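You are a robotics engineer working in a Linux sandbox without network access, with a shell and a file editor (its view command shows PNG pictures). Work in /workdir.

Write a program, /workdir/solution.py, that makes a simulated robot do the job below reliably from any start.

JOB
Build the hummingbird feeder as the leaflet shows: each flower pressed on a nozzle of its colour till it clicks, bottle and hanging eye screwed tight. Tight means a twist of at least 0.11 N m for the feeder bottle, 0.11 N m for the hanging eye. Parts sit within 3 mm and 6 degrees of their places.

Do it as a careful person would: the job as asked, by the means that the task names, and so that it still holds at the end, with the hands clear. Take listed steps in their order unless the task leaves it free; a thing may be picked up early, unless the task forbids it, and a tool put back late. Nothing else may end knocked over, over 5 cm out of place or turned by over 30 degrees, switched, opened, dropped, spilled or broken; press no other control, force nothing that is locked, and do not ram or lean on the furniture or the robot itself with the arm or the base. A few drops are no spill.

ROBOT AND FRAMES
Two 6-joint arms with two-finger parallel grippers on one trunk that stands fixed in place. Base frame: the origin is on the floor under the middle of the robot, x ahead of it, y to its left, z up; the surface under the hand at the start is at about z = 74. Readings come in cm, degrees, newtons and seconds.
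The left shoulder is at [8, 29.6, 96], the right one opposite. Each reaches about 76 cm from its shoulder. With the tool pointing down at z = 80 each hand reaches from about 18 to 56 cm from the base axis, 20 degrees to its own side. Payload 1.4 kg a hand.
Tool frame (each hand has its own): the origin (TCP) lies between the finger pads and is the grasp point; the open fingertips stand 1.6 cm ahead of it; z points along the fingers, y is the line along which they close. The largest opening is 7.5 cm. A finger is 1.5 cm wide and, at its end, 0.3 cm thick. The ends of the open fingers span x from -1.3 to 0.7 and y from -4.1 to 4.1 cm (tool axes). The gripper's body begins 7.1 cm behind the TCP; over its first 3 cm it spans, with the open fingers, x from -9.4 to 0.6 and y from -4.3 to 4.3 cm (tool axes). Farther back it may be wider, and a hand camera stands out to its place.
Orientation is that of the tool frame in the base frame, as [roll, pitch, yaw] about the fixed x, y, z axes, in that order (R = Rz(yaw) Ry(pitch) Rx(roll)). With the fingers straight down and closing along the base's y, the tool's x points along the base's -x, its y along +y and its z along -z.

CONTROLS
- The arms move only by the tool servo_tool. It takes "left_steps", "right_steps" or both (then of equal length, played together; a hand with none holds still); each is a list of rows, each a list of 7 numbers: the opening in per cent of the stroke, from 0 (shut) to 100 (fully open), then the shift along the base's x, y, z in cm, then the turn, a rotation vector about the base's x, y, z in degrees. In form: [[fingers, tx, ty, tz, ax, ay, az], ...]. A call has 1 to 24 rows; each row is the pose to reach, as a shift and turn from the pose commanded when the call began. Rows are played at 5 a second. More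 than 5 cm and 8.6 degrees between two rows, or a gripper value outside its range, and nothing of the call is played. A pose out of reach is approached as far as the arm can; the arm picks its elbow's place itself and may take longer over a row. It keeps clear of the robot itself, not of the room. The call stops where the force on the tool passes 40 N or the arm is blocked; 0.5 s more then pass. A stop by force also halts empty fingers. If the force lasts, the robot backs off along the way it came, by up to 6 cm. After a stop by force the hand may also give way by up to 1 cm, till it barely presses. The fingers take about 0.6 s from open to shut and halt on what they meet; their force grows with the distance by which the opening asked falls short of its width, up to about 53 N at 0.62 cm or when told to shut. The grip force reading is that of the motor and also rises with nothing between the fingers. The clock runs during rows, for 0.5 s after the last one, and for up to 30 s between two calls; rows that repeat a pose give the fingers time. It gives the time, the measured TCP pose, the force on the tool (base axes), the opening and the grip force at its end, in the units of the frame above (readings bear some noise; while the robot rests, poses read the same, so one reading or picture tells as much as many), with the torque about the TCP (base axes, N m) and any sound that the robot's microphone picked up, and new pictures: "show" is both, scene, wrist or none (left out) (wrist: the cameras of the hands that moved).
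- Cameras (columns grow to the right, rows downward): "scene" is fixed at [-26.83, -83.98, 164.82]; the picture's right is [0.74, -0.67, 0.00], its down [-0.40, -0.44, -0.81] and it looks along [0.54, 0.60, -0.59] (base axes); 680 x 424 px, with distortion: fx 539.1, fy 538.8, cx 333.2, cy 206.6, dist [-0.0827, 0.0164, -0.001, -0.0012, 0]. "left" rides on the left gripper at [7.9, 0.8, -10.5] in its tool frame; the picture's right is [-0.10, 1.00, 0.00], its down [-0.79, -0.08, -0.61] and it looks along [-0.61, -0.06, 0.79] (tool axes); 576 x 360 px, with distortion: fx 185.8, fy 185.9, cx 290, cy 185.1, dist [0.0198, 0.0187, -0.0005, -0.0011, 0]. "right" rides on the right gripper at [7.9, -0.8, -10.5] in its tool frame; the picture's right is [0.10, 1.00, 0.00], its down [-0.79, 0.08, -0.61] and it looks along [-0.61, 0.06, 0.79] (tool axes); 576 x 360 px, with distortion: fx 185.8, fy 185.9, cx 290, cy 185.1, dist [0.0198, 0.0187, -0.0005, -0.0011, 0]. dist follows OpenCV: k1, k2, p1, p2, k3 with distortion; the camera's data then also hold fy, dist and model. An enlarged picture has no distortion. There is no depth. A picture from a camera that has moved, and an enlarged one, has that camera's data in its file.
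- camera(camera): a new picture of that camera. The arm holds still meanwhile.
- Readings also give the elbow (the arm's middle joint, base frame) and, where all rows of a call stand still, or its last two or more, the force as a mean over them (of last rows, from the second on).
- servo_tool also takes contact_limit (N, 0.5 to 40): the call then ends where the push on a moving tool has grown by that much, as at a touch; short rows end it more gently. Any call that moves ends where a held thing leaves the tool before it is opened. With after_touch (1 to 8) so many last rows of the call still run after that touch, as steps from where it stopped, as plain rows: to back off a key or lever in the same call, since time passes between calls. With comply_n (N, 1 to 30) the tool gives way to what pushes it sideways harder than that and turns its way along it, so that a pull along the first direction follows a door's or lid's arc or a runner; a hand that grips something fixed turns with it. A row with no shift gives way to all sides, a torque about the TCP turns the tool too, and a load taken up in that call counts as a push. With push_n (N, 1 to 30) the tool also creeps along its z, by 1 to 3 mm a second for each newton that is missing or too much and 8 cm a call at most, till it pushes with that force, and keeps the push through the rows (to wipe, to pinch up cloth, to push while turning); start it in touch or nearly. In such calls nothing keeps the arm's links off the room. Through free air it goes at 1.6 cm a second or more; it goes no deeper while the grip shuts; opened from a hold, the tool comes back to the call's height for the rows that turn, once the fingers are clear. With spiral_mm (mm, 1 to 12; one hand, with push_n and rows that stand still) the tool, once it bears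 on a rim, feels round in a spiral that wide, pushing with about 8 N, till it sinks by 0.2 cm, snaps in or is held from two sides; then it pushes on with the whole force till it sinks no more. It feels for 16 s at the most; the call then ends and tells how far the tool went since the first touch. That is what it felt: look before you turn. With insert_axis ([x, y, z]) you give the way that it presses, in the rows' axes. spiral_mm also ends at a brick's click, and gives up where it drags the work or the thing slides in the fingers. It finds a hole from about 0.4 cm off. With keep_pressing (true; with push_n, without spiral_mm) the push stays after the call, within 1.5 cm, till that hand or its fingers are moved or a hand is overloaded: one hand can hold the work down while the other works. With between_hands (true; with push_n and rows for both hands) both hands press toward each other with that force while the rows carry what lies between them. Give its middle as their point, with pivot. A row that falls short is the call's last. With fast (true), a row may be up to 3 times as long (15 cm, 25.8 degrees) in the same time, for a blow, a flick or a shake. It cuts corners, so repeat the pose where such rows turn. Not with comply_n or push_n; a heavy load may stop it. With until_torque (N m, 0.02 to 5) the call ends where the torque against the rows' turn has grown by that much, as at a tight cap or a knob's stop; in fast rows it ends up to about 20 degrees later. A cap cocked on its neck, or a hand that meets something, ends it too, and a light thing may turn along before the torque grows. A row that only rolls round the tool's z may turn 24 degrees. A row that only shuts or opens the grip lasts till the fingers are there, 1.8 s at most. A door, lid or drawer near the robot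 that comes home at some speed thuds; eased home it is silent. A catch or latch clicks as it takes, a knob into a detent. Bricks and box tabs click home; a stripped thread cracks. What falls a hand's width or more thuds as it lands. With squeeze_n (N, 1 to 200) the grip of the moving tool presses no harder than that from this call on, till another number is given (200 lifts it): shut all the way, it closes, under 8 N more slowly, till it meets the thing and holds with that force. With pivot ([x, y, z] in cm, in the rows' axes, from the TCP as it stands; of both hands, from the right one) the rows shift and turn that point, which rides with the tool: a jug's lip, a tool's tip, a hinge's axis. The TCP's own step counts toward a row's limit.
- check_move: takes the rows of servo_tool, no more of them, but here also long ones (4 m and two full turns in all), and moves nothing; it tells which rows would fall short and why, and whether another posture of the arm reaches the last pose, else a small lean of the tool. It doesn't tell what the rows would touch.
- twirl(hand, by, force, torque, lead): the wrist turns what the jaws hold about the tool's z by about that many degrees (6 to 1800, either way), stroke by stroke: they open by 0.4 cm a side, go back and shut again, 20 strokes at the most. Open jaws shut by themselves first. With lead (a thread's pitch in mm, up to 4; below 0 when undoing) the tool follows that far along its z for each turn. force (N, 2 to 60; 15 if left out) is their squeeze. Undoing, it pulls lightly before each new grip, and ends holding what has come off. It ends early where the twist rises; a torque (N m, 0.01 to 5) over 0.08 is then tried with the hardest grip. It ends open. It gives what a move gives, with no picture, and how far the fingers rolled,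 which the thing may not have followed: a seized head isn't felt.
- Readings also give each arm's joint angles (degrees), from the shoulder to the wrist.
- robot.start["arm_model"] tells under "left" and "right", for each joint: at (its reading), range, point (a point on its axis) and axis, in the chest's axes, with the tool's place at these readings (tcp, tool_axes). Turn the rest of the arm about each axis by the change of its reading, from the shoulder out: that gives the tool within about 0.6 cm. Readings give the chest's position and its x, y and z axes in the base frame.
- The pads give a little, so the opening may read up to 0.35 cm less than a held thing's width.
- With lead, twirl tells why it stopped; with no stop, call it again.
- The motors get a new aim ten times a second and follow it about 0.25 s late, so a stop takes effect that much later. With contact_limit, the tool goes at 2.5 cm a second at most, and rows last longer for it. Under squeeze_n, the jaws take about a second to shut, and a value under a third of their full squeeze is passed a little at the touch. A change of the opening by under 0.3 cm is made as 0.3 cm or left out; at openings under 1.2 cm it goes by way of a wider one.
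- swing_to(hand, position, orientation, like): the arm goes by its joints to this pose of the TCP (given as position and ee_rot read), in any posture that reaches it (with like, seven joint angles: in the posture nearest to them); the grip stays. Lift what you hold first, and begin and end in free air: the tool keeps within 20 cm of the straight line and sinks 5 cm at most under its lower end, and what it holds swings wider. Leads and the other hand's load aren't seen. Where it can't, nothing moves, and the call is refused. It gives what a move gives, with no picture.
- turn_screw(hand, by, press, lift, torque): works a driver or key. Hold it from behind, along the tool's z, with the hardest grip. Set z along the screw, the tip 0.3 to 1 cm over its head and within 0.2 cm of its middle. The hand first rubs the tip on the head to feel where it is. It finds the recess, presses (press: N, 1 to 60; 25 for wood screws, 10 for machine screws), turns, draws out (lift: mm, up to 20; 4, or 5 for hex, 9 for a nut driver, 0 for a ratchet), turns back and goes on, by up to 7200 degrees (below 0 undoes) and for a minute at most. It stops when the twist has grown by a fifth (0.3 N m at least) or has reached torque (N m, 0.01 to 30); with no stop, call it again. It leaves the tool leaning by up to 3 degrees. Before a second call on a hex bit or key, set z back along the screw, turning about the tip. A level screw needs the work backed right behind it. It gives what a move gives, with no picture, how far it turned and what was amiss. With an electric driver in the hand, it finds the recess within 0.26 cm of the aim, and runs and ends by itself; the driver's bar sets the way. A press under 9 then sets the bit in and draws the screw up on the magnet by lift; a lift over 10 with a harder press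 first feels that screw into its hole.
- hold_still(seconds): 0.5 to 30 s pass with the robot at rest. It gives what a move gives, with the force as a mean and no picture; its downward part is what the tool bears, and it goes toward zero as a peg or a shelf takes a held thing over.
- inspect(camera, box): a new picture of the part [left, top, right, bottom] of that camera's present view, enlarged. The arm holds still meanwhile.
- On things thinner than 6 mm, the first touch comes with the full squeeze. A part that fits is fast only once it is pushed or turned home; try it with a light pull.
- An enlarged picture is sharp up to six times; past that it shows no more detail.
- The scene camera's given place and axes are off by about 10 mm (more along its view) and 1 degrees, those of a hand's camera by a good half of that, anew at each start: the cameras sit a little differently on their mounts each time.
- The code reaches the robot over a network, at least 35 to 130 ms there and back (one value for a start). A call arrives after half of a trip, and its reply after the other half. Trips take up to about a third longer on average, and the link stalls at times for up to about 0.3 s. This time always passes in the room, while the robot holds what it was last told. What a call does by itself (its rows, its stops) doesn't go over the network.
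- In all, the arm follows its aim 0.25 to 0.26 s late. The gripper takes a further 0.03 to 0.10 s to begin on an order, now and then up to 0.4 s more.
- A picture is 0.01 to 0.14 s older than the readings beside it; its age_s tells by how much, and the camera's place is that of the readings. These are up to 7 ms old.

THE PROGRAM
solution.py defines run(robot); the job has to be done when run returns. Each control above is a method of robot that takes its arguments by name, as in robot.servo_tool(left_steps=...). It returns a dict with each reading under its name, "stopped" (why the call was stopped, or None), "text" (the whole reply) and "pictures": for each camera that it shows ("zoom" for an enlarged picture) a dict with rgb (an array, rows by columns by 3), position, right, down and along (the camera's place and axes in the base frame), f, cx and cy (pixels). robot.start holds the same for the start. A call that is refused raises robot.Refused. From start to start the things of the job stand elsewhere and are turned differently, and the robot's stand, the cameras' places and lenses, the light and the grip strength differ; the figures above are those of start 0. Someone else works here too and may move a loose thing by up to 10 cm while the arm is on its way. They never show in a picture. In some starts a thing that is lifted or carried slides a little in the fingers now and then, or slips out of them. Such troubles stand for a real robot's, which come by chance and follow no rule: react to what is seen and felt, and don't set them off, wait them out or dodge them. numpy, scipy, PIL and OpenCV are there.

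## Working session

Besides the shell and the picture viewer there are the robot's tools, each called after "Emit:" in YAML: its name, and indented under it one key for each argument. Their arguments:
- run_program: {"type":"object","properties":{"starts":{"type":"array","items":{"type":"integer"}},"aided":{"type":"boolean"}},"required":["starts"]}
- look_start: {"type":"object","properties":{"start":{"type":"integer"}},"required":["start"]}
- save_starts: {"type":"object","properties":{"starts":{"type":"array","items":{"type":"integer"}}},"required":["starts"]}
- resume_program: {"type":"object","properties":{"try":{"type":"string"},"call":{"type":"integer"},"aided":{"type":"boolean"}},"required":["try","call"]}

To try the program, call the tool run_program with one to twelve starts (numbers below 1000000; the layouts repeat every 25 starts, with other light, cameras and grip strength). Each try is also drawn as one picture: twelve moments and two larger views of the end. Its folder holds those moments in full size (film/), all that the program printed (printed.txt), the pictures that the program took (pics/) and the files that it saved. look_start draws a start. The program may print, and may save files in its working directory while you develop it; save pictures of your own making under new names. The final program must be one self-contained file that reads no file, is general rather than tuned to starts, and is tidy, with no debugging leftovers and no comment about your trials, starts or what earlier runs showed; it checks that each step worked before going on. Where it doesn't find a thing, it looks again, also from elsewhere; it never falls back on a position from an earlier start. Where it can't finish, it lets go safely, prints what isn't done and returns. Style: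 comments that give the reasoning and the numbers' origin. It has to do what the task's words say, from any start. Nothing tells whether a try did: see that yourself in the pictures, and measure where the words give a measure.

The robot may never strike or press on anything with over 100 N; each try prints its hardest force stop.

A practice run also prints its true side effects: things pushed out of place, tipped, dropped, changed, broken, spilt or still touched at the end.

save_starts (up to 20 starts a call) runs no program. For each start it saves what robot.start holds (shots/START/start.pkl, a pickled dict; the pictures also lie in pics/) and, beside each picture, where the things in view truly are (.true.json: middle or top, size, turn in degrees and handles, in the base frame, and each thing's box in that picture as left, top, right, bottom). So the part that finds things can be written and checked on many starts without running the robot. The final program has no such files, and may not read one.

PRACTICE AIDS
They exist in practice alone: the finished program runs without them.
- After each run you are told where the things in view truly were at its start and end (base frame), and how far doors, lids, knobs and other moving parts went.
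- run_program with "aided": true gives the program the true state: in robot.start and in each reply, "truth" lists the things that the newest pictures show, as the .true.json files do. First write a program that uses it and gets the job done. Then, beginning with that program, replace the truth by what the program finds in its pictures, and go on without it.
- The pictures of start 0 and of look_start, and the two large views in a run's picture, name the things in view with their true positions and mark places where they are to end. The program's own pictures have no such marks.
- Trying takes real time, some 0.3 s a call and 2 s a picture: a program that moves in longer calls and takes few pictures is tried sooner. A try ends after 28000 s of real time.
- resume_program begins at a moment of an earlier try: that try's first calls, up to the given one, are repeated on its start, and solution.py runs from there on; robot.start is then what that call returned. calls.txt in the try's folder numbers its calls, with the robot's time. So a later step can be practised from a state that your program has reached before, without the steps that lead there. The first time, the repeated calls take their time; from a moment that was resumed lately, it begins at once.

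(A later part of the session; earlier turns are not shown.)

```bash
cd /workdir; cat src/40_beliefs.py src/50_arm.py
```

```text
# ----------------------------------------------------------------- beliefs

class Beliefs:
    """One Kalman filter over the errors of arms and cameras and the poses of all parts.

    Its nodes (Scene, Arm, Lens, Thing) each own some of its numbers, and give pose(x) in the
    base frame for any value x of all of them.
    """

    def __init__(self):
        self.x, self.P = np.zeros(0), np.zeros((0, 0))

    def add(self, deviation, mean=0.0):
        own = np.arange(len(deviation)) + len(self.x)
        self.x, self.P = np.r_[self.x, np.zeros(len(own)) + mean], np.pad(self.P, (0, len(own)))
        self.P[own, own] = np.square(deviation)
        return own

    def fade(self, own, keep, covariance):
        """Keep a share of what is known about some numbers, and add new doubt to them."""
        self.x[own] *= keep
        self.P[own] *= keep
        self.P[:, own] *= keep
        self.P[np.ix_(own, own)] += covariance

    def doubt(self, node, observer, about):
        """How each number moves `node` as seen from `observer`, and the covariance of that."""
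        used = np.unique(np.r_[node.numbers(), observer.numbers()])
        here, there = node.pose(), observer.pose()

        def apparent(values):
            x = self.x.copy()
            x[used] = values
            return change_between(here, there @ inverse(observer.pose(x)) @ node.pose(x), about)

        effect = np.zeros((6, len(self.x)))
        effect[:, used] = slopes(apparent, self.x[used])
        return effect, effect @ self.P @ effect.T

    def learn(self, effect, fit):
        gain = self.P @ effect.T @ np.linalg.inv(fit.doubt)
        self.x = self.x + gain @ fit.change
        self.P = self.P - gain @ (fit.doubt - fit.covariance) @ gain.T
        self.P = (self.P + self.P.T) / 2


class Node:
    """A pose T in the frame of a parent node (or the base frame), with six numbers for its error."""

    about = np.zeros(3)

    def __init__(self, beliefs, parent, T, deviation):
        self.beliefs, self.parent, self.T = beliefs, parent, T
        self.own = beliefs.add(deviation)

    def numbers(self):
        return self.own if self.parent is None else np.r_[self.own, self.parent.numbers()]

    def local(self, x=None):
        return nudged(self.T, (self.beliefs.x if x is None else x)[self.own], self.about)

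    def pose(self, x=None):
        return self.local(x) if self.parent is None else self.parent.pose(x) @ self.local(x)

    @property
    def place(self):
        return self.pose()[:3, 3]


class Camera(Node):
    def __init__(self, beliefs, name, arm, T, shift, turn):
        super().__init__(beliefs, arm, T, [shift] * 3 + [turn] * 3)
        self.name = name


class Thing(Node):
    """A part on the table (no parent), in a hand (an Arm) or on the feeder (another Thing)."""

    def __init__(self, beliefs, part):
        super().__init__(beliefs, None, np.eye(4), np.zeros(6))
        self.part, self.name, self.about = part, part.name, part.middle
        # `rests` are the ways in which it may be resting when it is searched for. Only things
        # whose shape and turn are well known are `tracked`, that is, measured in every picture.
        self.found, self.rests, self.tracked = False, RESTS[part][-1:] if part in (BOTTLE, EYE) else [STANDING], part is not DISH

    @property
    def known(self):
        return self.found and (not isinstance(self.parent, Thing) or self.parent.known)

    @property
    def middle(self):
        return apply(self.pose(), self.about)

    def carriers(self):
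        """The things and the arm that this one rests on, nearest first."""
        above = self.parent.carriers() if isinstance(self.parent, Thing) else []
        return [] if self.parent is None else [self.parent] + above

    def put(self, parent, T, deviation):
        """Believe the thing at T in its parent's frame, forgetting where it was before."""
        self.found, self.parent, self.T = True, parent, T
        self.beliefs.fade(self.own, 0, self.covariance(deviation))

    def lose(self):
        """It is somewhere on the table, and may have fallen over."""
        self.found, self.parent, self.T, self.rests = False, None, self.pose(), RESTS[self.part]

    def unsettle(self, deviation):
        self.beliefs.fade(self.own, 1, self.covariance(deviation))

    def covariance(self, deviation):
        keep = np.eye(6)
        if not self.part.period:
            keep[3:, 3:] -= np.outer(self.T[:3, 2], self.T[:3, 2])
        return keep @ np.diag(np.square(deviation)) @ keep


def on_table(shift, turn, upright=True):
    """The deviations of a thing that rests on the table: it slides and spins, and rocks if it lies."""
    return [shift, shift, 0.02, 0.15, 0.15, turn] if upright else [shift, shift, 0.05, 1.5, 1.5, turn]


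# -------------------------------------------------------------------- arms

FULL_GAP = 7.5
EMPTY_GAP = 0.35  # half of the thinnest place that is gripped, the eye's ring
# N m per radian, from the force readings against the joints' lag behind their commands.
JOINT_STIFFNESS = np.array([80, 80, 80, 10, 10, 10])
# What may be wrong in an arm's readings, as (usual value, deviation): the joints' zeros, the
# seat of its foot, the seat of the gripper, sag under its own weight, and a rest that changes
# with the posture. Together they make the 2 to 6 degrees that the readings are said to be off.
ARM_ERRORS = np.array([(0, 2.2)] * 6
                      + [(0, .8), (0, .8), (0, .6), (-.4, 1), (-1.3, 1), (0, 1)]
                      + [(.1, .15), (0, .15), (-.35, .15), (0, .5), (-.3, .5), (0, .5)]
                      + [(.3, .4), (.3, .4), (.5, .6), (.4, .5)]
                      + [(0, .1)] * 3 + [(0, .25)] * 3)
# The play in the gears, as the hand's camera shows it: yaw and shoulder trail their readings by this much.
BACKLASH = np.array([.15, .055, 0, 0, 0, 0])


class Arm:
    """One arm: where its tool truly is, and moves that allow for the joints' friction.

    A joint comes to rest behind its command by its `slack`, in the `way` it last moved, so that
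    much is added to every command. Rows are relative to the last command, which cannot be read
    and is lost at a stop; so each move through free air corrects both `command` and `slack`.
    """

    def __init__(self, robot, beliefs, side):
        self.robot, self.beliefs, self.side = robot, beliefs, side
        self.own = beliefs.add(ARM_ERRORS[:, 1], ARM_ERRORS[:, 0])
        self.foot = pose(arm_foot(side) - 6 * UP)
        self.slack, self.way = np.array([.42, .8, .55, .35, .35, .45]), np.zeros(6)
        self.lag_doubt = np.array([np.diag([0.6, 0.25]) ** 2] * 6)
        self.opening, self.held, self.heard = FULL_GAP, None, ''
        self.refuge = None  # the place in free air from which the tool has gone straight into close quarters
        self.command = self.aim = self.q = self.joints_read(robot.start)
        self.gap, self.twist = robot.start[side + '_finger_gap'], 0.0
        mount = inverse(forward(side, self.q)) @ picture_pose(robot.start['pictures'][side])
        self.camera = Camera(beliefs, side, self, mount, 0.5, 0.6)

    def joints_read(self, reply):
        turn = Rotation.from_euler('xyz', reply[self.side + '_ee_rot'], degrees=True).as_matrix()
        return joints_for(self.side, pose(reply[self.side + '_position'], turn))

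    def read(self, reply, ways=0):
        """Take in a reply; `ways` are the signs of those joints' last moves that took up all play."""
        q = self.joints_read(reply)
        q = np.clip(np.where(ways, q - ways, self.q), q - BACKLASH, q + BACKLASH)
        moved = length(q - self.q)
        keep = np.exp(-moved / 30) * (0.85 if moved > 0.2 else 1)
        self.beliefs.fade(self.own[22:], keep, (1 - keep ** 2) * np.diag(ARM_ERRORS[22:, 1] ** 2))
        self.lag_doubt[:, 1, 1] += min(0.2, 0.01 * moved + 0.02) ** 2  # friction changes with the load on a joint
        self.q, self.gap, self.twist = q, reply[self.side + '_finger_gap'], reply[self.side + '_torque'][2]
        self.heard += reply.get('heard') or ''

    def numbers(self):
        return self.own

    def pose(self, x=None, q=None):
        """The true pose of the tool at the joint readings q."""
        errors, q = (self.beliefs.x if x is None else x)[self.own], self.q if q is None else q
        places, tool = skeleton(self.side, q)
        levers = (apply(tool, [-4, 0, -9.5]) - places) @ rz(q[0]) / 30
        q = q + errors[:6] + np.r_[0, errors[18:22] * [*levers[:3, 0], -levers[3, 1]], 0]
        T = self.foot @ pose(errors[6:9], rot(errors[9:12])) @ inverse(self.foot) @ forward(self.side, q)
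        return nudged(T @ pose(errors[12:15], rot(errors[15:18])), errors[22:])

    @property
    def place(self):
        return self.pose()[:3, 3]

    def joints(self, T, rounds=2):
        """The joint readings at which the tool truly has the pose T."""
        q = joints_for(self.side, T)
        for _ in range(rounds):
            q = joints_for(self.side, T @ inverse(self.pose(q=q)) @ forward(self.side, q))
        return q

    def bearing(self, point):
        return heading(point[:2] - self.foot[:2, 3])

    def distance(self, point):
        return length(point[..., :2] - self.foot[:2, 3])

    def bodies(self, with_links):
        solids = [(finger_solids(self.gap) + [PALM], self.pose())]
        if with_links:
            T = self.pose()
            chain = [self.foot[:3, 3] - 3 * UP, *skeleton(self.side, self.q)[0], apply(T, [-4.4, 0, -10])]
            links = [rod(a, b, 4.5) for a, b in zip(chain, chain[1:])]
            solids.append((links + [rod(apply(T, [0, 0, -12]), apply(T, CAMERA_PLACE), 1.8)], np.eye(4)))
        return solids

    def send(self, poses, ways=0, **options):
        """Play commanded poses as rows, in as many calls as it takes."""
        for first in range(0, len(poses), 24):
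            start, batch = forward(self.side, self.command), poses[first:first + 24]
            rows = [[100 * self.opening / FULL_GAP, *change_between(start, T).tolist()] for T in batch]
            try:
                reply = self.robot.servo_tool(**{self.side + '_steps': rows}, **options)
            except self.robot.Refused as refusal:
                self.aim = self.q
                raise Trouble(f'a move of the {self.side} hand was refused: {refusal}') from refusal
            self.read(reply, ways)
            self.command = joints_for(self.side, batch[-1])
            if reply['stopped'] or 'out of reach' in reply['text']:
                self.lag_doubt[:, 0, 0] += 1
            if reply['stopped']:
                self.command, self.aim, self.way = self.q, self.q, np.zeros(6)
                raise Trouble(f'the {self.side} hand was stopped: {reply["stopped"]}')
            if self.held is not None and self.gap < EMPTY_GAP:
                self.aim = self.q
                raise Trouble(f'the {self.held.name} has left the {self.side} hand')

    def follow(self, path, pace=3.5, push=None, fast=False):
        """Go through the joint angles in `path`, at most `pace` cm and 7 degrees a row.

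        `push` is the force in N with which the tool shall bear down meanwhile; it is 0 for a
        move that may end in a touch and None for one through free air.
        """
        poses, command, run = [], self.command, np.zeros(6)
        for q in path:
            way = np.where(np.abs(q - self.aim) > 0.1, np.sign(q - self.aim), self.way)
            run = run * (way == self.way) + np.abs(q - self.aim)
            aim = np.clip(q + way * self.slack + self.strain(q, push), JOINT_LOW - 3, JOINT_HIGH + 1)
            poses += self.rows_between(command, aim, pace, 20 if fast else 7)
            command, self.aim, self.way = aim, q, way
        ways = self.way * (run > 0.5)
        self.send(poses + poses[-1:], ways, **({'fast': True} if fast else {}))
        if push is None:
            self.learn_lag(ways)
            self.aim = self.q

    def learn_lag(self, ways):
        """For each joint that has moved, a Kalman filter over its command and its slack."""
        self.command = self.command.copy()
        for j in np.flatnonzero(ways):
            P, effect = self.lag_doubt[j], np.array([1, ways[j]])
            surprise = self.command[j] - self.q[j] - ways[j] * self.slack[j]
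            P[0, 0] += 0.02 ** 2 + max(0, abs(surprise) - 0.7) ** 2
            gain = P @ effect / (effect @ P @ effect + 0.1 ** 2)
            self.command[j] -= gain[0] * surprise
            self.slack[j] = np.clip(self.slack[j] + gain[1] * surprise, 0.1, 1.8)
            P -= np.outer(gain, effect @ P)

    def strain(self, q, push):
        """How far each joint's command must lead for a force straight down at the TCP."""
        if not push:
            return 0
        levers = slopes(lambda q: forward(self.side, q)[2, 3], q) * np.degrees(0.01)
        return np.degrees(-push * levers / JOINT_STIFFNESS)

    def rows_between(self, a, b, pace, turn=7):
        count = 1
        while True:
            poses = [forward(self.side, q) for q in np.linspace(a, b, count + 1)]
            steps = np.array([change_between(A, B) for A, B in zip(poses, poses[1:])])
            excess = max(length(steps[:, :3]).max() / pace, length(steps[:, 3:]).max() / turn)
            if excess <= 1:
                return poses[1:]
            count = int(count * excess) + 1

    def line(self, T):
        """Joint readings along the straight way to T."""
        start = self.pose(q=self.aim)
        change = change_between(start, T)
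        count = int(1 + max(length(change[:3]) / 2, length(change[3:]) / 10))
        return [self.joints(nudged(start, change * (k + 1) / count)) for k in range(count)]

    def slide(self, T, pace=1.0, push=None):
        self.follow(self.line(T), pace, push)

    def settle(self, T, onward, tolerance=0.12):
        """Come to T with every joint's slack taken up in the way it must move next, along `onward`."""
        for _ in range(4):
            q = self.joints(T)
            way = np.where(self.joints(shifted(T, onward)) >= q, 1, -1)
            self.follow([q - 0.7 * way, q], 1.5)
            miss = self.place - T[:3, 3]
            if length(np.cross(miss, unit(onward))) < tolerance and length(miss) < 2.5 * tolerance:
                break

    def descend(self, T, pace=1.0):
        """Go straight to T, where the tool may touch something; what friction holds back is asked for once more."""
        self.slide(T, pace, 0)
        aim = self.aim
        if length(self.place - T[:3, 3]) > 0.25:
            self.follow([aim + np.clip(aim - self.q, -1.2, 1.2)], pace, 0)
            self.aim = aim

    def relax(self):
        """Stop pressing on whatever the tool touches."""
        self.follow([self.q], push=0)

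    def withdraw(self):
        self.slide(pose(self.refuge, self.pose()[:3, :3]), 1.5)
        self.refuge = None

    def grip(self, opening, **options):
        self.opening = float(np.clip(opening, 0, FULL_GAP))
        self.send([forward(self.side, self.command)] * 3, **options)
```

```bash
cd /workdir; cat src/60_bench.py src/65_survey.py
```

```text
# ------------------------------------------------- looking and finding room

# About how many cm the hand moves for a degree of each joint.
JOINT_SWEEP = np.array([.8, .7, .55, .4, .3, .2])
# The leaflet stands at the far side of the table, no nearer than this, and leans back by 1 in 2.
LEAFLET_X = 70
# The room to keep on the way from table, platform, things and leaflet. Over the table it is more
# than the small parts are high, in case one has been moved unseen.
WAY_ROOM = np.array([4.5, 2, 2, 0])
# The share of an outline that must lie on edges. A part that is elsewhere gets a quarter at most; one
# that is there gets two thirds or more, but a white one in the hand's shadow only about a half.
CLEAR, FAINT = 0.55, 0.36


class Bench:
    """The robot at its table: what it believes, how it looks, and how it gets about."""

    def __init__(self, robot):
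        self.robot, self.beliefs = robot, Beliefs()
        self.left, self.right = self.arms = [Arm(robot, self.beliefs, side) for side in SIDE]
        self.scene = Camera(self.beliefs, 'scene', None, picture_pose(robot.start['pictures']['scene']), 1.2, 1.0)
        self.lenses = {camera.name: View(robot.start['pictures'][camera.name], camera)
                       for camera in (self.scene, self.left.camera, self.right.camera)}
        parts = [BASIN, COVER, HOOD, BOTTLE, CUP, EYE] + [YELLOW_FLOWER] * 3 + [WHITE_FLOWER] * 3
        self.things = [Thing(self.beliefs, part) for part in parts]
        self.basin, self.cover, self.hood, self.bottle, self.cup, self.eye, *self.flowers = self.things
        self.dish = Thing(self.beliefs, DISH)
        self.things.append(self.dish)
        self.random = np.random.default_rng(0)

    def other(self, arm):
        return self.right if arm is self.left else self.left

    def family(self, thing):
        """A thing with all that it rests on and all that rests on those, the lowest one first."""
        root = [t for t in [thing] + thing.carriers() if isinstance(t, Thing)][-1]
        return [root] + [t for t in self.things if root in t.carriers()]

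    def lens(self, camera):
        """The camera's plain view as it would be now, for working out what it would show."""
        view = self.lenses[camera.name]
        view.T = camera.pose()
        return view

    def picture(self, camera, points=None):
        """A new picture, enlarged to the given points if there are any."""
        if points is None:
            return View(self.robot.camera(camera=camera.name)['pictures'][camera.name], camera)
        lens = self.lens(camera)
        pixels = np.clip(lens.pixels(points), 0, lens.size)
        # Beyond 6 times, or 32 pixels to the cm, there is no more detail than the shapes have.
        least = max(1 / 6, lens.scale(np.mean(points, 0)) / 32)
        half = lens.size / 2 * np.clip(((np.ptp(pixels, axis=0) + 12) / lens.size).max(), least, 1)
        middle = np.clip((pixels.min(0) + pixels.max(0)) / 2, half, lens.size - half)
        box = np.r_[middle - half, middle + half].astype(int).tolist()
        return View(self.robot.inspect(camera=camera.name, box=box)['pictures']['zoom'], camera)

    def bodies(self, camera, without=()):
        """All that may stand before or behind a thing in that camera's pictures."""
        bodies = [(thing.part.solids, thing.pose()) for thing in self.things if thing.known and thing not in without]
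        for arm in self.arms:
            bodies += arm.bodies(with_links=arm is not camera.parent)
        return bodies + [([PLATFORM], np.eye(4))]

    def match(self, view, thing, seen=None):
        """Fit a thing's outline in a view, within what is believed of both."""
        view.T = view.camera.pose()
        effect, doubt = self.beliefs.doubt(thing, view.camera, thing.about)
        # No single picture is trusted beyond 0.2 mm and a sixth of a pixel, or 0.3 % in depth.
        ray = thing.middle - view.place
        doubt[:3, :3] += np.eye(3) * (0.02 + 0.16 / view.scale(thing.middle)) ** 2 + np.outer(ray, ray) * 0.003 ** 2
        doubt[3:, 3:] += np.eye(3) * 0.2 ** 2
        others = self.bodies(view.camera, [thing])
        return effect, Fit(view, thing.part.solids, thing.about, thing.pose(), doubt, others, seen)

    def measure(self, view, thing, least=CLEAR):
        """Learn from a thing's outline in a view; false if it is not there."""
        effect, fit = self.match(view, thing)
        if fit.quality < least or fit.surprise > 5.5:
            return False
        self.beliefs.learn(effect, fit)
        return True

    def measure_all(self, view, things):
        """Measure those things that the view takes in, large ones first; returns those seen."""
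        things = [t for t in things if t.known and t.tracked and view.shows(view.pixels(t.middle), -3 * view.scale(t.middle))]
        things.sort(key=lambda t: -t.part.radius * view.scale(t.middle))
        seen = [thing for thing in things if self.measure(view, thing, FAINT if thing.parent in self.arms else CLEAR)]
        if self.cover in things and self.cover.parent is self.basin and self.turn_cover(view):
            self.measure(view, self.cover)
        return seen

    def turn_cover(self, view):
        """Set the cover's believed turn by the colours of its nozzles and flowers; true if it was wrong.

        The outline alone fits every 60 degrees, with yellow and white exchanged.
        """
        riders, points, colours = [flower for flower in self.flowers if flower.parent is self.cover], [], []
        for k in range(6):
            place, colour = nozzle_place(k), (YELLOW, WHITE)[k % 2]
            taken = any(length((flower.local()[:3, 3] - place)[:2]) < 2 for flower in riders)
            points += [place + circle(radius, 2.0 * taken, 8) for radius in (0.8, 1.35)] + [place[None] @ rz(30).T]
            colours += [colour] * 8 + [colour if taken else RED] * 8 + [RED]
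        turns = np.arange(0, 360, 5)
        points = np.vstack([apply(self.cover.pose() @ pose(R=rz(turn)), np.vstack(points)) for turn in turns])
        pixels, view.T = view.pixels(points), view.camera.pose()
        before = cast(self.bodies(view.camera, [self.cover, *riders]), view.place, unit(points - view.place))[0]
        free = (view.shows(pixels) & (before > length(points - view.place))).reshape(len(turns), -1)
        if free.mean() < 0.45:
            return False
        seen, expected = sample(view.tints, pixels.reshape(len(turns), -1, 2))[..., :2], TINT[colours, :2]
        fits = np.array([unit((tints[ok] - tints[ok].mean(0)).ravel()) @ unit((expected[ok] - expected[ok].mean(0)).ravel())
                         for tints, ok in zip(seen, free)])
        if fits.max() < max(0.6, fits[[-1, 0, 1]].max() + 0.12):
            return False
        self.cover.put(self.basin, self.cover.local() @ pose(R=rz(turns[fits.argmax()])), [.08, .08, .05, .3, .3, 4])
        return True

    def look(self, camera, thing):
        """Measure a thing in a picture that is enlarged to it; false if it is not there."""
        view = self.picture(camera, apply(thing.pose(), thing.about + 1.15 * (thing.part.skin - thing.about)))
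        return self.measure(view, thing, FAINT if thing.part.colour == WHITE and camera is not self.scene else CLEAR)

    def find_fingers(self, arm):
        """The camera sits up to a cm off its given place: fit it to the fingers that it sees."""
        hand = Node(self.beliefs, arm, np.eye(4), np.zeros(6))
        seen = 0
        for opening in (FULL_GAP, 2.5):
            arm.grip(opening)
            view = self.picture(arm.camera, apply(arm.pose(), grid([-3, 1.5], [-opening / 2 - 2.5, opening / 2 + 2.5], [-2, 2])))
            effect, doubt = self.beliefs.doubt(hand, arm.camera, hand.about)
            doubt += np.diag([0.02] * 3 + [0.1] * 3) ** 2
            fit = Fit(view, finger_solids(arm.gap), hand.about, arm.pose(), doubt, [([PALM], arm.pose())])
            if fit.quality > CLEAR:
                self.beliefs.learn(effect, fit)
                seen += 1
        return seen == 2

    def obstacles(self, arm, ignore=()):
        """(pose inverse, bulk cylinders) of all that this arm and its load must not touch."""
        return [(inverse(t.pose()), t.part.bulk) for t in self.things
                if t.known and t not in ignore and arm not in t.carriers()]

    def load(self, arm):
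        """Points on all that the arm carries, in its tool frame."""
        back = inverse(arm.pose())
        return np.vstack([np.zeros((0, 3))] + [apply(back @ t.pose(), t.part.skin) for t in self.things if arm in t.carriers()])

    def room(self, arm, T, obstacles, points=np.zeros((0, 3))):
        """How far hand, forearm and more points of the tool frame are from the table, the
        platform, the obstacles and the leaflet."""
        elbow, pitch = skeleton(arm.side, joints_for(arm.side, T))[0][1:3]
        radii = np.r_[HAND_BALLS[:, 3], np.full(7, 4.0), np.zeros(len(points))]
        points = np.vstack([apply(T, HAND_BALLS[:, :3]), np.linspace(elbow, pitch, 7), apply(T, points)])
        height = points[:, 2] - TABLE_Z
        plate = np.maximum(PLATFORM.corners.min(0) - points, points - PLATFORM.corners.max(0))
        gaps = np.array([height, length(np.maximum(plate, 0)) - 0.5, LEAFLET_X + 0.5 * height - points[:, 0]])
        return np.insert((gaps - radii).min(1), 2, distance_to(obstacles, points, radii))

    def route(self, arm, T, wanted):
        """Joint readings on a way to T that keeps the `wanted` room, or None.

        Where the straight way is barred, trees grow from both ends till they meet (RRT-connect).
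        """
        obstacles = self.obstacles(arm)
        points = np.vstack([self.load(arm)] + [finger_points(gap) for gap in (arm.gap, arm.opening or arm.gap)])
        start, goal, ends = arm.q, arm.joints(T), [arm.pose(), T]
        rooms = [self.room(arm, end, obstacles, points) for end in ends]

        def free(q):
            # Near either end, the need grows from the room that this end has.
            here = arm.pose(q=q)
            needs = [room - 0.3 + 0.25 * length(here[:3, 3] - end[:3, 3]) for room, end in zip(rooms, ends)]
            return (self.room(arm, here, obstacles, points) >= np.min([wanted, *needs], 0)).all()

        def steps(a, b):
            return np.linspace(a, b, int(2 + length((b - a) * JOINT_SWEEP) / 1.5))[1:]

        def grow(tree, target):
            way = min(tree, key=lambda way: length((way[-1] - target) * JOINT_SWEEP))
            for k, q in enumerate(itertools.takewhile(free, steps(way[-1], target))):
                way = way + [q]
                if k % 3 == 2:
                    tree.append(way)
            return way

        trees, halfway = [[[start]], [[goal]]], forward(arm.side, (start + goal) / 2)
        arches = [goal] + [joints_for(arm.side, shifted(halfway, rise * UP)) for rise in (3, 6, 10, 15)]
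        for k in range(300):
            anywhere = start + self.random.random() * (goal - start) + self.random.normal(size=6) * min(3 + k, 25)
            first = grow(trees[k % 2], np.clip(arches[k] if k < len(arches) else anywhere, JOINT_LOW + 1, JOINT_HIGH - 1))
            second = grow(trees[1 - k % 2], first[-1])
            if np.allclose(first[-1], second[-1]):
                way = (first + second[::-1])[::-1 if k % 2 else 1]
                for _ in range(40 if k else 0):
                    i, j = sorted(self.random.integers(len(way), size=2))
                    cut = list(steps(way[i], way[j]))
                    if len(cut) < j - i and all(map(free, cut)):
                        way[i + 1:j + 1] = cut
                return way[2:-1:2] + [goal] if k else [goal]
        return None

    def travel(self, arm, T):
        way = self.route(arm, T, WAY_ROOM) or self.route(arm, T, WAY_ROOM / 2)
        if way is None:
            raise Trouble(f'there is no free way for the {arm.side} hand')
        arm.refuge = None
        arm.follow(way)
        if length(arm.place - T[:3, 3]) > 2:
            raise Trouble(f'the {arm.side} hand did not get where it should')

    def park(self, arm):
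        """Out to the side, clear of the other arm and of the scene camera's view."""
        T = pose([16, 55 * SIDE[arm.side], 99], hand_axes(70 * SIDE[arm.side]))
        if length(arm.place - T[:3, 3]) > 3:
            self.travel(arm, T)

    def take_turn(self, arm):
        """Only one arm at a time works over the table."""
        self.park(self.other(arm))


def distance_to(obstacles, points, radii=0.0):
    least = np.inf
    for back, bulk in obstacles:
        local = apply(back, points)
        out = length(local[:, :2])[:, None] - bulk[:, 0]
        over = np.maximum(bulk[:, 1] - local[:, 2:], local[:, 2:] - bulk[:, 2])
        gaps = np.hypot(np.maximum(out, 0), np.maximum(over, 0)) + np.minimum(np.maximum(out, over), 0)
        least = min(least, (gaps.min(1) - radii).min())
    return least


# ------------------------------------------------------- finding the parts

# Six overlapping patches of the table, each enough for one enlarged picture.
PATCHES = [grid([x - 19, x + 19], [y - 23, y + 23], [TABLE_Z]) for x in (35, 65) for y in (-39, 0, 39)]
# Places from which a hand looks over the table: bearing from the arm's foot (counted outwards),
# distance, height and tilt. The first three take in all that the arm can reach.
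LOOKOUTS = [(-40, 36, 97, 5), (-5, 42, 99, 15), (25, 34, 97, 0),
            (-25, 46, 90, 10), (10, 46, 90, 10), (-60, 42, 97, 0), (0, 26, 95, -10), (-15, 56, 90, 25)]


class Survey(Bench):

    def missing(self):
        return [thing for thing in self.things if not thing.found and thing is not self.dish]

    def search(self, view, wanted):
        """Search the table in a view for things of one kind; returns those that were found."""
        part, found = wanted[0].part, []
        for place in blobs(view, part, apply(wanted[0].rests[-1], part.middle)[2])[:10]:
            # A patch belongs to the thing that was right there, else to one that is missing, else
            # to the nearest one, which someone may have moved by 10 cm.
            claims = {t: length((t.middle - place)[:2]) if t.found else 3.5 for t in wanted if t not in found}
            thing = min(claims, key=claims.get, default=None)
            if thing is None or claims[thing] > 14 or view.scale(place) < (6 if part is EYE else 3.3):
                continue
            family = self.family(thing)
            others = self.bodies(view.camera, family)
            if cast(others, view.place, unit(place - view.place)[None])[1][0] != GROUND:
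                continue
            if distance_to(self.obstacles(None, family), place[None]) < 0.5:
                continue
            riders = [(t.part.solids, inverse(thing.pose()) @ t.pose()) for t in family if t is not thing]
            score, T, rest = max((sighting(view, part, rest, place, others, riders) for rest in thing.rests), key=lambda s: s[0])
            if score > LEAST_SCORE[part]:
                self.adopt(view, thing, T, rest)
                found.append(thing)
        return found

    def adopt(self, view, thing, T, rest):
        """Believe that a thing rests on the table where the view seems to show it at T."""
        upright = abs(rest[2, 2]) > 0.99
        rested = pose(R=rz(heading(T[:3, 0] * rest[0, 0] if upright else T[:3, 2]))) @ rest
        middle = apply(rested, thing.about)
        rested = shifted(rested, view.at_height(view.pixels(apply(T, thing.about)), middle[2]) - middle)
        thing.put(None, rested, on_table(10, 20, upright))
        thing.rests = [rest]
        effect, fit = self.match(view, thing, T)
        if fit.count:
            self.beliefs.learn(effect, fit)

    def update(self, view):
        """Measure all that a view shows, and search it for what is missing or has been moved."""
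        seen = self.measure_all(view, self.things)
        for part in LEAST_SCORE:
            wanted = [t for t in self.things if t.part is part and t.parent is None and t not in seen]
            if wanted:
                view.T = view.camera.pose()
                seen += self.search(view, wanted)
        return seen

    def sweep(self, camera, only_missing=True):
        """Go over the table with a camera: one plain picture, then patch by patch."""
        if camera is not self.scene:
            self.update(self.picture(camera))
        for patch in PATCHES:
            lens = self.lens(camera)
            if (self.missing() or not only_missing) and lens.shows(lens.pixels(patch.mean(0))):
                self.update(self.picture(camera, patch))

    def look_out(self, arm, lookout):
        """Take the hand to a lookout; false if the feeder is in the way there."""
        bearing, distance, z, tilt = lookout
        bearing *= SIDE[arm.side]
        T = pose(arm.foot[:3, 3] * [1, 1, 0] + rz(bearing) @ [distance, 0, z], hand_axes(bearing, tilt))
        if self.room(arm, T, self.obstacles(arm), finger_points(FULL_GAP))[2] < 3:
            return False
        self.take_turn(arm)
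        self.travel(arm, T)
        return True

    def survey(self):
        """Find all parts, and with their help the errors of arms and cameras."""
        for arm in self.arms:
            self.park(arm)
        self.sweep(self.scene, only_missing=False)
        for arm in self.arms[::-1]:
            fingers_seen = False
            for lookout in LOOKOUTS[:3]:
                self.look_out(arm, lookout)
                fingers_seen = fingers_seen or self.find_fingers(arm)
                self.update(self.picture(arm.camera))
            if not fingers_seen:
                raise Trouble(f'the {arm.side} camera does not show its fingers')
        self.hunt()

    def hunt(self):
        """Look from more and more places until no part is missing."""
        arms = sorted(self.arms, key=lambda arm: -arm.place[0])
        for lookouts in (LOOKOUTS[:3], LOOKOUTS[3:]):
            for arm in arms:
                for lookout in lookouts:
                    if self.missing() and self.look_out(arm, lookout):
                        self.sweep(arm.camera)
                        self.sweep(self.scene)
            for thing in self.missing():
                thing.rests = RESTS[thing.part]
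        if self.missing():
            raise Trouble(f'the {self.missing()[0].name} is nowhere to be seen')
```

```bash
cd /workdir; cat src/70_handling.py
```

```text
# ------------------------------------------------------ picking and placing

# The middle of the pads' tips in the tool frame.
PAD_TIP = np.array([-0.15, 0, 1.52])
# Beyond these tilts the palm (negative) or the camera (positive) meets the table.
TILTS = (0, 10, -10, 20, -20, 30, -30, 38, -38, 44, 48, 52)
# Where a part is taken when it stands, lies or is upside down: height on its axis, width there,
# how far the tips go past that point, and how far above it the hand waits and looks.
FLOWER_GRIPS = [(1.78, 3.11, .8, 3.2), (1.78, 3.11, .8, 3.6), (.4, 1.8, .8, 3.2)]
GRIPS = {BASIN: [(4.4, 3.18, 1.3, 3.8)], COVER: [(1.3, 4.5, .65, 3.2)], HOOD: [(2.85, 2.7, .65, 3.2)],
         CUP: [(1.3, 4.4, .8, 3.2), (.95, 4.4, .9, 4.2), (.6, 4.4, .8, 3.2)],
         YELLOW_FLOWER: FLOWER_GRIPS, WHITE_FLOWER: FLOWER_GRIPS,
         BOTTLE: [(9.9, 5.6, 1.2, 3.6), (8.5, 5.6, .9, 4.9)], EYE: [(2.69, .82, .9, 2.8), (.55, 2.45, .6, 3.2)]}
# Squeeze in N: firm, as the parts are rigid and are pressed or twisted in the same grip.
SQUEEZE = 40
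# How high the gripped place stands above the table on a part that lies.
LYING_TOPS = {BOTTLE: 5.62, EYE: 2.5, CUP: 4.46, YELLOW_FLOWER: 3.0, WHITE_FLOWER: 3.0}
# How far a held thing may shift and turn in the fingers on one way.
SLIDE = np.array([.15, .05, .15, 1.5, 2.5, 1.5])
# The feeder is built where the right hand can still turn the eye on its top, and both hands
# reach its nozzles. The basin's perch and a finger's room make the radius that is kept clear.
SITE_RADIUS = 11.5


class Grasp:
    """The fingers closing along `across` on a thing, tilted about that line."""

    def __init__(self, thing, grip, across, tilt):
        height, self.width, depth, self.rise = grip
        point, down = apply(thing.pose(), height * UP), unit(-UP + across * across[2])
        R = rot(-tilt * across) @ np.c_[np.cross(across, down), across, down]
        self.thing, self.point, self.opening = thing, height * UP, min(FULL_GAP, self.width + 1.5)
        self.held = inverse(pose(point - R @ (PAD_TIP - depth * UP), R)) @ thing.pose()
        # The tilt that the tool has when it holds the thing upright.
        self.slant = np.degrees(np.arctan2(-self.held[0, 2], -self.held[2, 2]))

    @property
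    def T(self):
        return self.thing.pose() @ inverse(self.held)


def grasps(thing, tilts=TILTS):
    """The ways to take a thing as it stands or lies."""
    T, part = thing.pose(), thing.part
    axis = T[:3, 2]
    if abs(axis[2]) > 0.8:
        # A flower sits firmly with one petal on one pad and two on the other; the eye by its flats.
        step = {72: 36, 180: 180}.get(part.period, 15)
        grip, lines = GRIPS[part][0 if axis[2] > 0 else 2], [rz(heading(T[:3, 0]) + a)[:, 0] for a in range(0, 360, step)]
    else:
        leans = range(-30, 31, 10) if part is BOTTLE else [0]
        grip, lines = GRIPS[part][1], [sign * rot(axis * lean) @ unit(np.cross(UP, axis)) for lean in leans for sign in (1, -1)]
    return [Grasp(thing, grip, across, tilt) for across in lines for tilt in tilts]


def backed_off(T, rise):
    """The tool drawn back, half along its fingers and half upwards, by about `rise` in height."""
    way = UP - T[:3, 2]
    return shifted(T, way * rise / max(way[2], 1.5))


def lowest_tip(R):
    """The way from the TCP to the lowest edge of the shut fingertips, for the tool axes R."""
    corners = finger_points(0)
    corners = corners[corners[:, 2] > 1.5] @ R.T
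    return corners[corners[:, 2] < corners[:, 2].min() + 0.1].mean(0)


def steady_rests(part):
    """The ways in which a part is set down, the best first; the eye is too shaky on its foot or its ring's edge."""
    return RESTS[part][-1:] if part is EYE else RESTS[part]


def spun(T, step=15):
    return [T @ pose(R=rz(spin)) for spin in range(0, 360, step)]


class Goal:
    """Where a thing shall go: any of some `seats` in the frame of its host (None for the table).

    It is clear of the host at `clear` above its seat. `slants` is the range of Grasp.slant that
    will do, `sides` are the hands that may bring it, and `roll` is the best roll of the wrist.
    """

    def __init__(self, host, seats, clear=0.5, slants=(-180, 180), sides=tuple(SIDE), roll=0):
        self.host, self.seats, self.clear, self.slants, self.sides, self.roll = host, seats, clear, slants, sides, roll

    def pose(self, seat, height=0.0):
        return shifted(seat if self.host is None else self.host.pose() @ seat, height * UP)


class Handling(Survey):

    def __init__(self, robot):
        super().__init__(robot)
        self.site = None
        # After a failure, chance enters the choices, so that the same thing is not tried again.
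        self.whim = 0.0

    def choose(self, arm, options, gaps, roll=0, most=np.inf):
        """The best (cost, anything) of (tool poses, anything) options, or None.

        The arm must reach all poses of an option with room round hand and forearm. `gaps` lists
        (points of the tool frame, obstacles) that may come closer than that in the first pose.
        """
        rough = []
        for poses, extra in options:
            q = joints_for(arm.side, poses[0])
            if leeway(q) > -6:
                tilt = angle_between(poses[0][:3, 2], -UP)
                rough.append((tilt ** 2 / 60 + 0.04 * abs(q[5] - roll) + 0.05 * abs(q[4]) + self.whim * self.random.random(), poses, extra))
        best, obstacles = None, self.obstacles(arm)
        for cost, poses, extra in sorted(rough, key=lambda option: option[0]):
            if cost >= most:
                break
            spare = min(leeway(arm.joints(T, 1)) for T in poses)
            cost += 1.5 * max(0, 8 - spare)
            if spare < 2 or cost >= most:
                continue
            body = min(self.room(arm, T, obstacles).min() for T in poses)
            tips = min(distance_to(near, apply(poses[0], points)) for points, near in gaps)
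            cost += 15 * max(0, 1.2 - body) + 15 * max(0, 0.8 - tips)
            if body > 0.35 and tips > 0.15 and apply(poses[0], gaps[0][0])[:, 2].min() > TABLE_Z + 0.2 and cost < most:
                best, most = (cost, extra), cost
        return best

    def choose_grasp(self, arm, options, roll=0, most=np.inf):
        gaps = [(finger_points(options[0].opening), self.obstacles(arm, [options[0].thing]))]
        return self.choose(arm, [([g.T, backed_off(g.T, g.rise)], g) for g in options], gaps, roll, most)

    def choose_seat(self, arm, thing, held, width, goal, most=np.inf):
        """The best (cost, seat) for a thing that has the pose `held` in the tool frame."""
        hosts = self.family(goal.host) if goal.host else []
        gaps = [(finger_points(width + 1.2), self.obstacles(arm, [thing])),
                (apply(held, thing.part.skin), self.obstacles(arm, [thing] + hosts))]
        options = [([goal.pose(seat, h) @ inverse(held) for h in (0, goal.clear + 1.5)], seat) for seat in goal.seats]
        return self.choose(arm, options, gaps, goal.roll, most)

    def plan(self, thing, goal):
        """The best (arm, grasp) with which a thing can be both taken and brought to a goal, or None."""
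        groups = {}
        for grasp in grasps(thing):
            if goal.slants[0] <= grasp.slant <= goal.slants[1]:
                groups.setdefault(round(grasp.slant / 4), []).append(grasp)
        best, most = None, np.inf
        for key in sorted(groups, key=abs):
            for arm in (arm for arm in self.arms if arm.side in goal.sides):
                taking = self.choose_grasp(arm, groups[key], most=most)
                placing = taking and self.choose_seat(arm, thing, taking[1].held, taking[1].width, goal, most - taking[0])
                if placing:
                    best, most = (arm, taking[1]), taking[0] + placing[0]
        return best

    def see(self, arm, thing):
        """Measure a thing on the table, or the feeder, from the hand that is over it."""
        if not self.look(arm.camera, thing) and not self.measure(self.picture(arm.camera), thing):
            self.family(thing)[0].found = False
            raise Trouble(f'the {thing.name} is not where it was')

    def see_held(self, arm, share=1.0):
        """Measure how the thing sits in the fingers, allowing for more and more of a slide."""
        for share in (share, 2.5, 5):
            arm.held.unsettle(SLIDE * share)
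            if self.look(arm.camera, arm.held):
                return
        raise Trouble(f'the {arm.held.name} does not sit in the {arm.side} hand as it did')

    def close_on(self, arm, grasp):
        """Bring the open fingers round a thing from just above it, and shut them."""
        thing = grasp.thing
        arm.descend(grasp.T)
        if length(arm.place - grasp.T[:3, 3]) > 0.6:
            raise Trouble(f'the fingers met something beside the {thing.name}')
        arm.grip(0, squeeze_n=SQUEEZE)
        if abs(arm.gap - grasp.width + 0.1) > 0.45:
            raise Trouble(f'the fingers closed to {arm.gap} cm on the {thing.name}')
        # Closing centres the thing between the pads, and may rock one that lies.
        held, upright = inverse(arm.pose()) @ thing.pose(), abs(thing.pose()[2, 2]) > 0.8
        held[1, 3] -= apply(held, grasp.point)[1]
        thing.put(arm, held, [.05, .06, .05, .5, .5, 3] if upright else [.1, .06, .1, 4, 5, 4])
        arm.held = thing

    def hover(self, arm, grasp):
        """Wait with open fingers just above a grasp, and correct it by what the hand's camera shows."""
        self.travel(arm, backed_off(grasp.T, grasp.rise))
        for _ in range(3):
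            self.see(arm, grasp.thing)
            hover = backed_off(grasp.T, grasp.rise)
            miss = length(arm.place - hover[:3, 3])
            if miss > 2.5 or min(leeway(arm.joints(T)) for T in (grasp.T, hover)) < -1:
                raise Trouble(f'the {grasp.thing.name} is not where its grasp was planned')
            arm.settle(hover, grasp.T[:3, 3] - hover[:3, 3])
            if miss < 0.5:
                break
        arm.refuge = hover[:3, 3]

    def pick(self, arm, grasp):
        """Take a thing from the table; false if a closer look shows that this grasp will not do."""
        self.take_turn(arm)
        arm.opening = grasp.opening
        # The first look is from above all low parts, as the thing may have been moved meanwhile.
        above = backed_off(grasp.T, grasp.rise + 5)
        if length(arm.place - above[:3, 3]) > 3 and leeway(arm.joints(above)) > 0:
            self.travel(arm, above)
            if grasp.thing not in self.measure_all(self.picture(arm.camera), self.things):
                self.see(arm, grasp.thing)
            if not self.choose_grasp(arm, [grasp]):
                return False
        self.hover(arm, grasp)
        self.close_on(arm, grasp)
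        arm.withdraw()
        self.see_held(arm)
        return True

    def take(self, thing, goal):
        """Get a thing into a hand so that it can be brought to a goal; returns that arm.

        If no grasp suits both ends, the thing is first put down in a better place or position.
        """
        for _ in range(8):
            plan = self.plan(thing, goal)
            if plan is None:
                self.fetch(thing, goal.sides)
            elif self.pick(*plan):
                return plan[0]
        raise Trouble(f'no way is found to take the {thing.name}')

    def holding(self, arm, goal, seat, height):
        """The tool pose that holds the thing `height` above a seat."""
        return goal.pose(seat, height) @ inverse(arm.held.local())

    def carry(self, arm, goal):
        """Carry the held thing to above one of the goal's seats; returns that seat."""
        thing = arm.held
        choice = self.choose_seat(arm, thing, thing.local(), arm.gap, goal)
        if choice is None:
            raise Trouble(f'the {thing.name} cannot be brought to its place as it is held')
        self.travel(arm, self.holding(arm, goal, choice[1], goal.clear + 1.5))
        self.see_held(arm)
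        return choice[1]

    def let_go(self, arm, host, T, deviation):
        """Take the load off the held thing, believed at T on its host, and open the fingers."""
        arm.relax()
        thing, arm.held = arm.held, None
        thing.put(host, T, deviation)
        arm.refuge = backed_off(arm.pose(), 3.2)[:3, 3]
        arm.grip(arm.gap + 1.2)

    def berths(self, thing, rest, sides=tuple(SIDE)):
        """A goal of free places on the table, off the site and within easy reach of a hand."""
        upright, rest = abs(rest[2, 2]) > 0.99, shifted(rest, -apply(rest, thing.about) * [1, 1, 0])
        size = length(apply(rest, thing.part.skin)[:, :2]).max()
        obstacles, spots, seats = self.obstacles(None, [thing]), [], []
        for spot in grid(np.arange(26, 53, 2), np.arange(-46, 47, 2), [0]):
            arm = min((arm for arm in self.arms if arm.side in sides), key=lambda arm: arm.distance(spot))
            # At about 36 cm from its foot, an arm can tilt its hand furthest to all sides.
            off, from_site = abs(arm.distance(spot) - 36), length((spot - self.site)[:2])
            room = min(distance_to(obstacles, spot + [[0, 0, TABLE_Z + 1]]), from_site - SITE_RADIUS + 1.5) - size
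            if off < (8 if upright else 5) and room > 2:
                cost = 0.1 * length((spot - thing.middle)[:2]) + 0.3 * off + 2 * max(0, 7 - room) + 0.3 * max(0, 28 - from_site)
                spots.append((cost + self.whim * self.random.random() / 2, arm.bearing(spot), spot))
        for _ in range(4):
            if spots:
                _, bearing, spot = min(spots, key=lambda s: s[0])
                spots = [s for s in spots if length(s[2] - spot) > 7]
                # A lying thing can be stood up unless its foot points at the arm.
                for turn in [0] if upright else (180, 140, -140, 100, -100, 70, -70):
                    seats += spun(pose(spot, rz(bearing + turn)) @ rest, 15 if upright else thing.part.period or 20)
        return Goal(None, seats)

    def set_down(self, arm, goal, rest=STANDING):
        """Put the held thing on the table, and see that it stays there."""
        thing = arm.held
        seat = self.carry(arm, goal)
        self.measure_all(self.picture(arm.camera), [t for t in self.things if t is not thing])
        arm.settle(self.holding(arm, goal, seat, 1.2), -UP, 0.3)
        # The table's height is known to 3 mm; the soft joints make that a light touch.
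        arm.descend(self.holding(arm, goal, seat, -0.2), 0.5)
        self.let_go(arm, None, shifted(seat, (thing.middle - apply(seat, thing.about)) * [1, 1, 0]), on_table(0.3, 5, abs(rest[2, 2]) > 0.99))
        thing.rests = [rest]
        arm.withdraw()
        if not self.look(arm.camera, thing):
            thing.lose()
            raise Trouble(f'the {thing.name} did not stay where it was set down')

    def fetch(self, thing, sides=tuple(SIDE)):
        """Bring a thing nearer to easy reach of those hands, as upright as one grasp allows."""
        rests = steady_rests(thing.part)
        for rest in [rest for rest in rests if rest[2, 2] > thing.pose()[2, 2] - 0.1] or rests:
            goal = self.berths(thing, rest, sides)
            plan = self.plan(thing, goal)
            if plan:
                if self.pick(*plan):
                    self.set_down(plan[0], goal, rest)
                return
        self.drag(thing)

    def drag(self, thing):
        """Lay the shut fingertips on a thing that is out of reach for a grasp, and draw it nearer."""
        skin, others = apply(thing.pose(), thing.part.skin), self.obstacles(None, [thing])
        top = apply(thing.pose(), GRIPS[thing.part][0 if thing.pose()[2, 2] > 0.8 else 1][0] * UP)
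        top[2] = TABLE_Z + LYING_TOPS[thing.part] if thing.pose()[2, 2] < 0.8 else TABLE_Z + thing.part.height
        for far, aside in itertools.product((11, 7, 4), (0, 25, -25, 50, -50)):
            for arm in sorted(self.arms, key=lambda arm: arm.distance(top)):
                bearing = arm.bearing(top)
                pull = -far * rz(bearing + aside)[:, 0]
                if min(distance_to(others, skin + pull * share) for share in (0.33, 0.67, 1)) < 0.8:
                    continue
                # A little beyond its middle, the push keeps the thing from tipping over towards the hand.
                point = top - 0.35 * unit(pull)
                turns = [hand_axes(bearing + swing, tilt) @ rz(roll) for swing in (0, 15, -15) for tilt in (20, 30, 40, 50, 56, 62, 68) for roll in (0, 90, -90)]
                poses = [pose(point - lowest_tip(R), R) for R in turns]
                choice = self.choose(arm, [([T, backed_off(T, 2.2), shifted(T, pull / 2), shifted(T, pull)], T) for T in poses], [(finger_points(0), others)])
                if choice:
                    return self.draw(arm, thing, choice[1], pull)
        raise Trouble(f'the {thing.name} is out of reach')

    def draw(self, arm, thing, T, pull):
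        self.take_turn(arm)
        offset = T[:3, 3] - thing.middle
        arm.opening = 4.0
        self.travel(arm, backed_off(T, 2.2))
        self.see(arm, thing)
        T = pose(thing.middle + offset, T[:3, :3])
        arm.grip(0)
        arm.settle(shifted(T, 0.9 * UP), -UP, 0.15)
        arm.slide(T, 0.5, push=3)
        start = arm.pose()
        arm.slide(shifted(start, pull), 0.8, push=3)
        thing.put(None, shifted(thing.pose(), (arm.place - start[:3, 3]) * [1, 1, 0]), on_table(1, 20, thing.pose()[2, 2] > 0.8))
        arm.slide(shifted(arm.pose(), 2.5 * UP))
        arm.refuge = None
        arm.grip(4.0)
        self.see(arm, thing)
```

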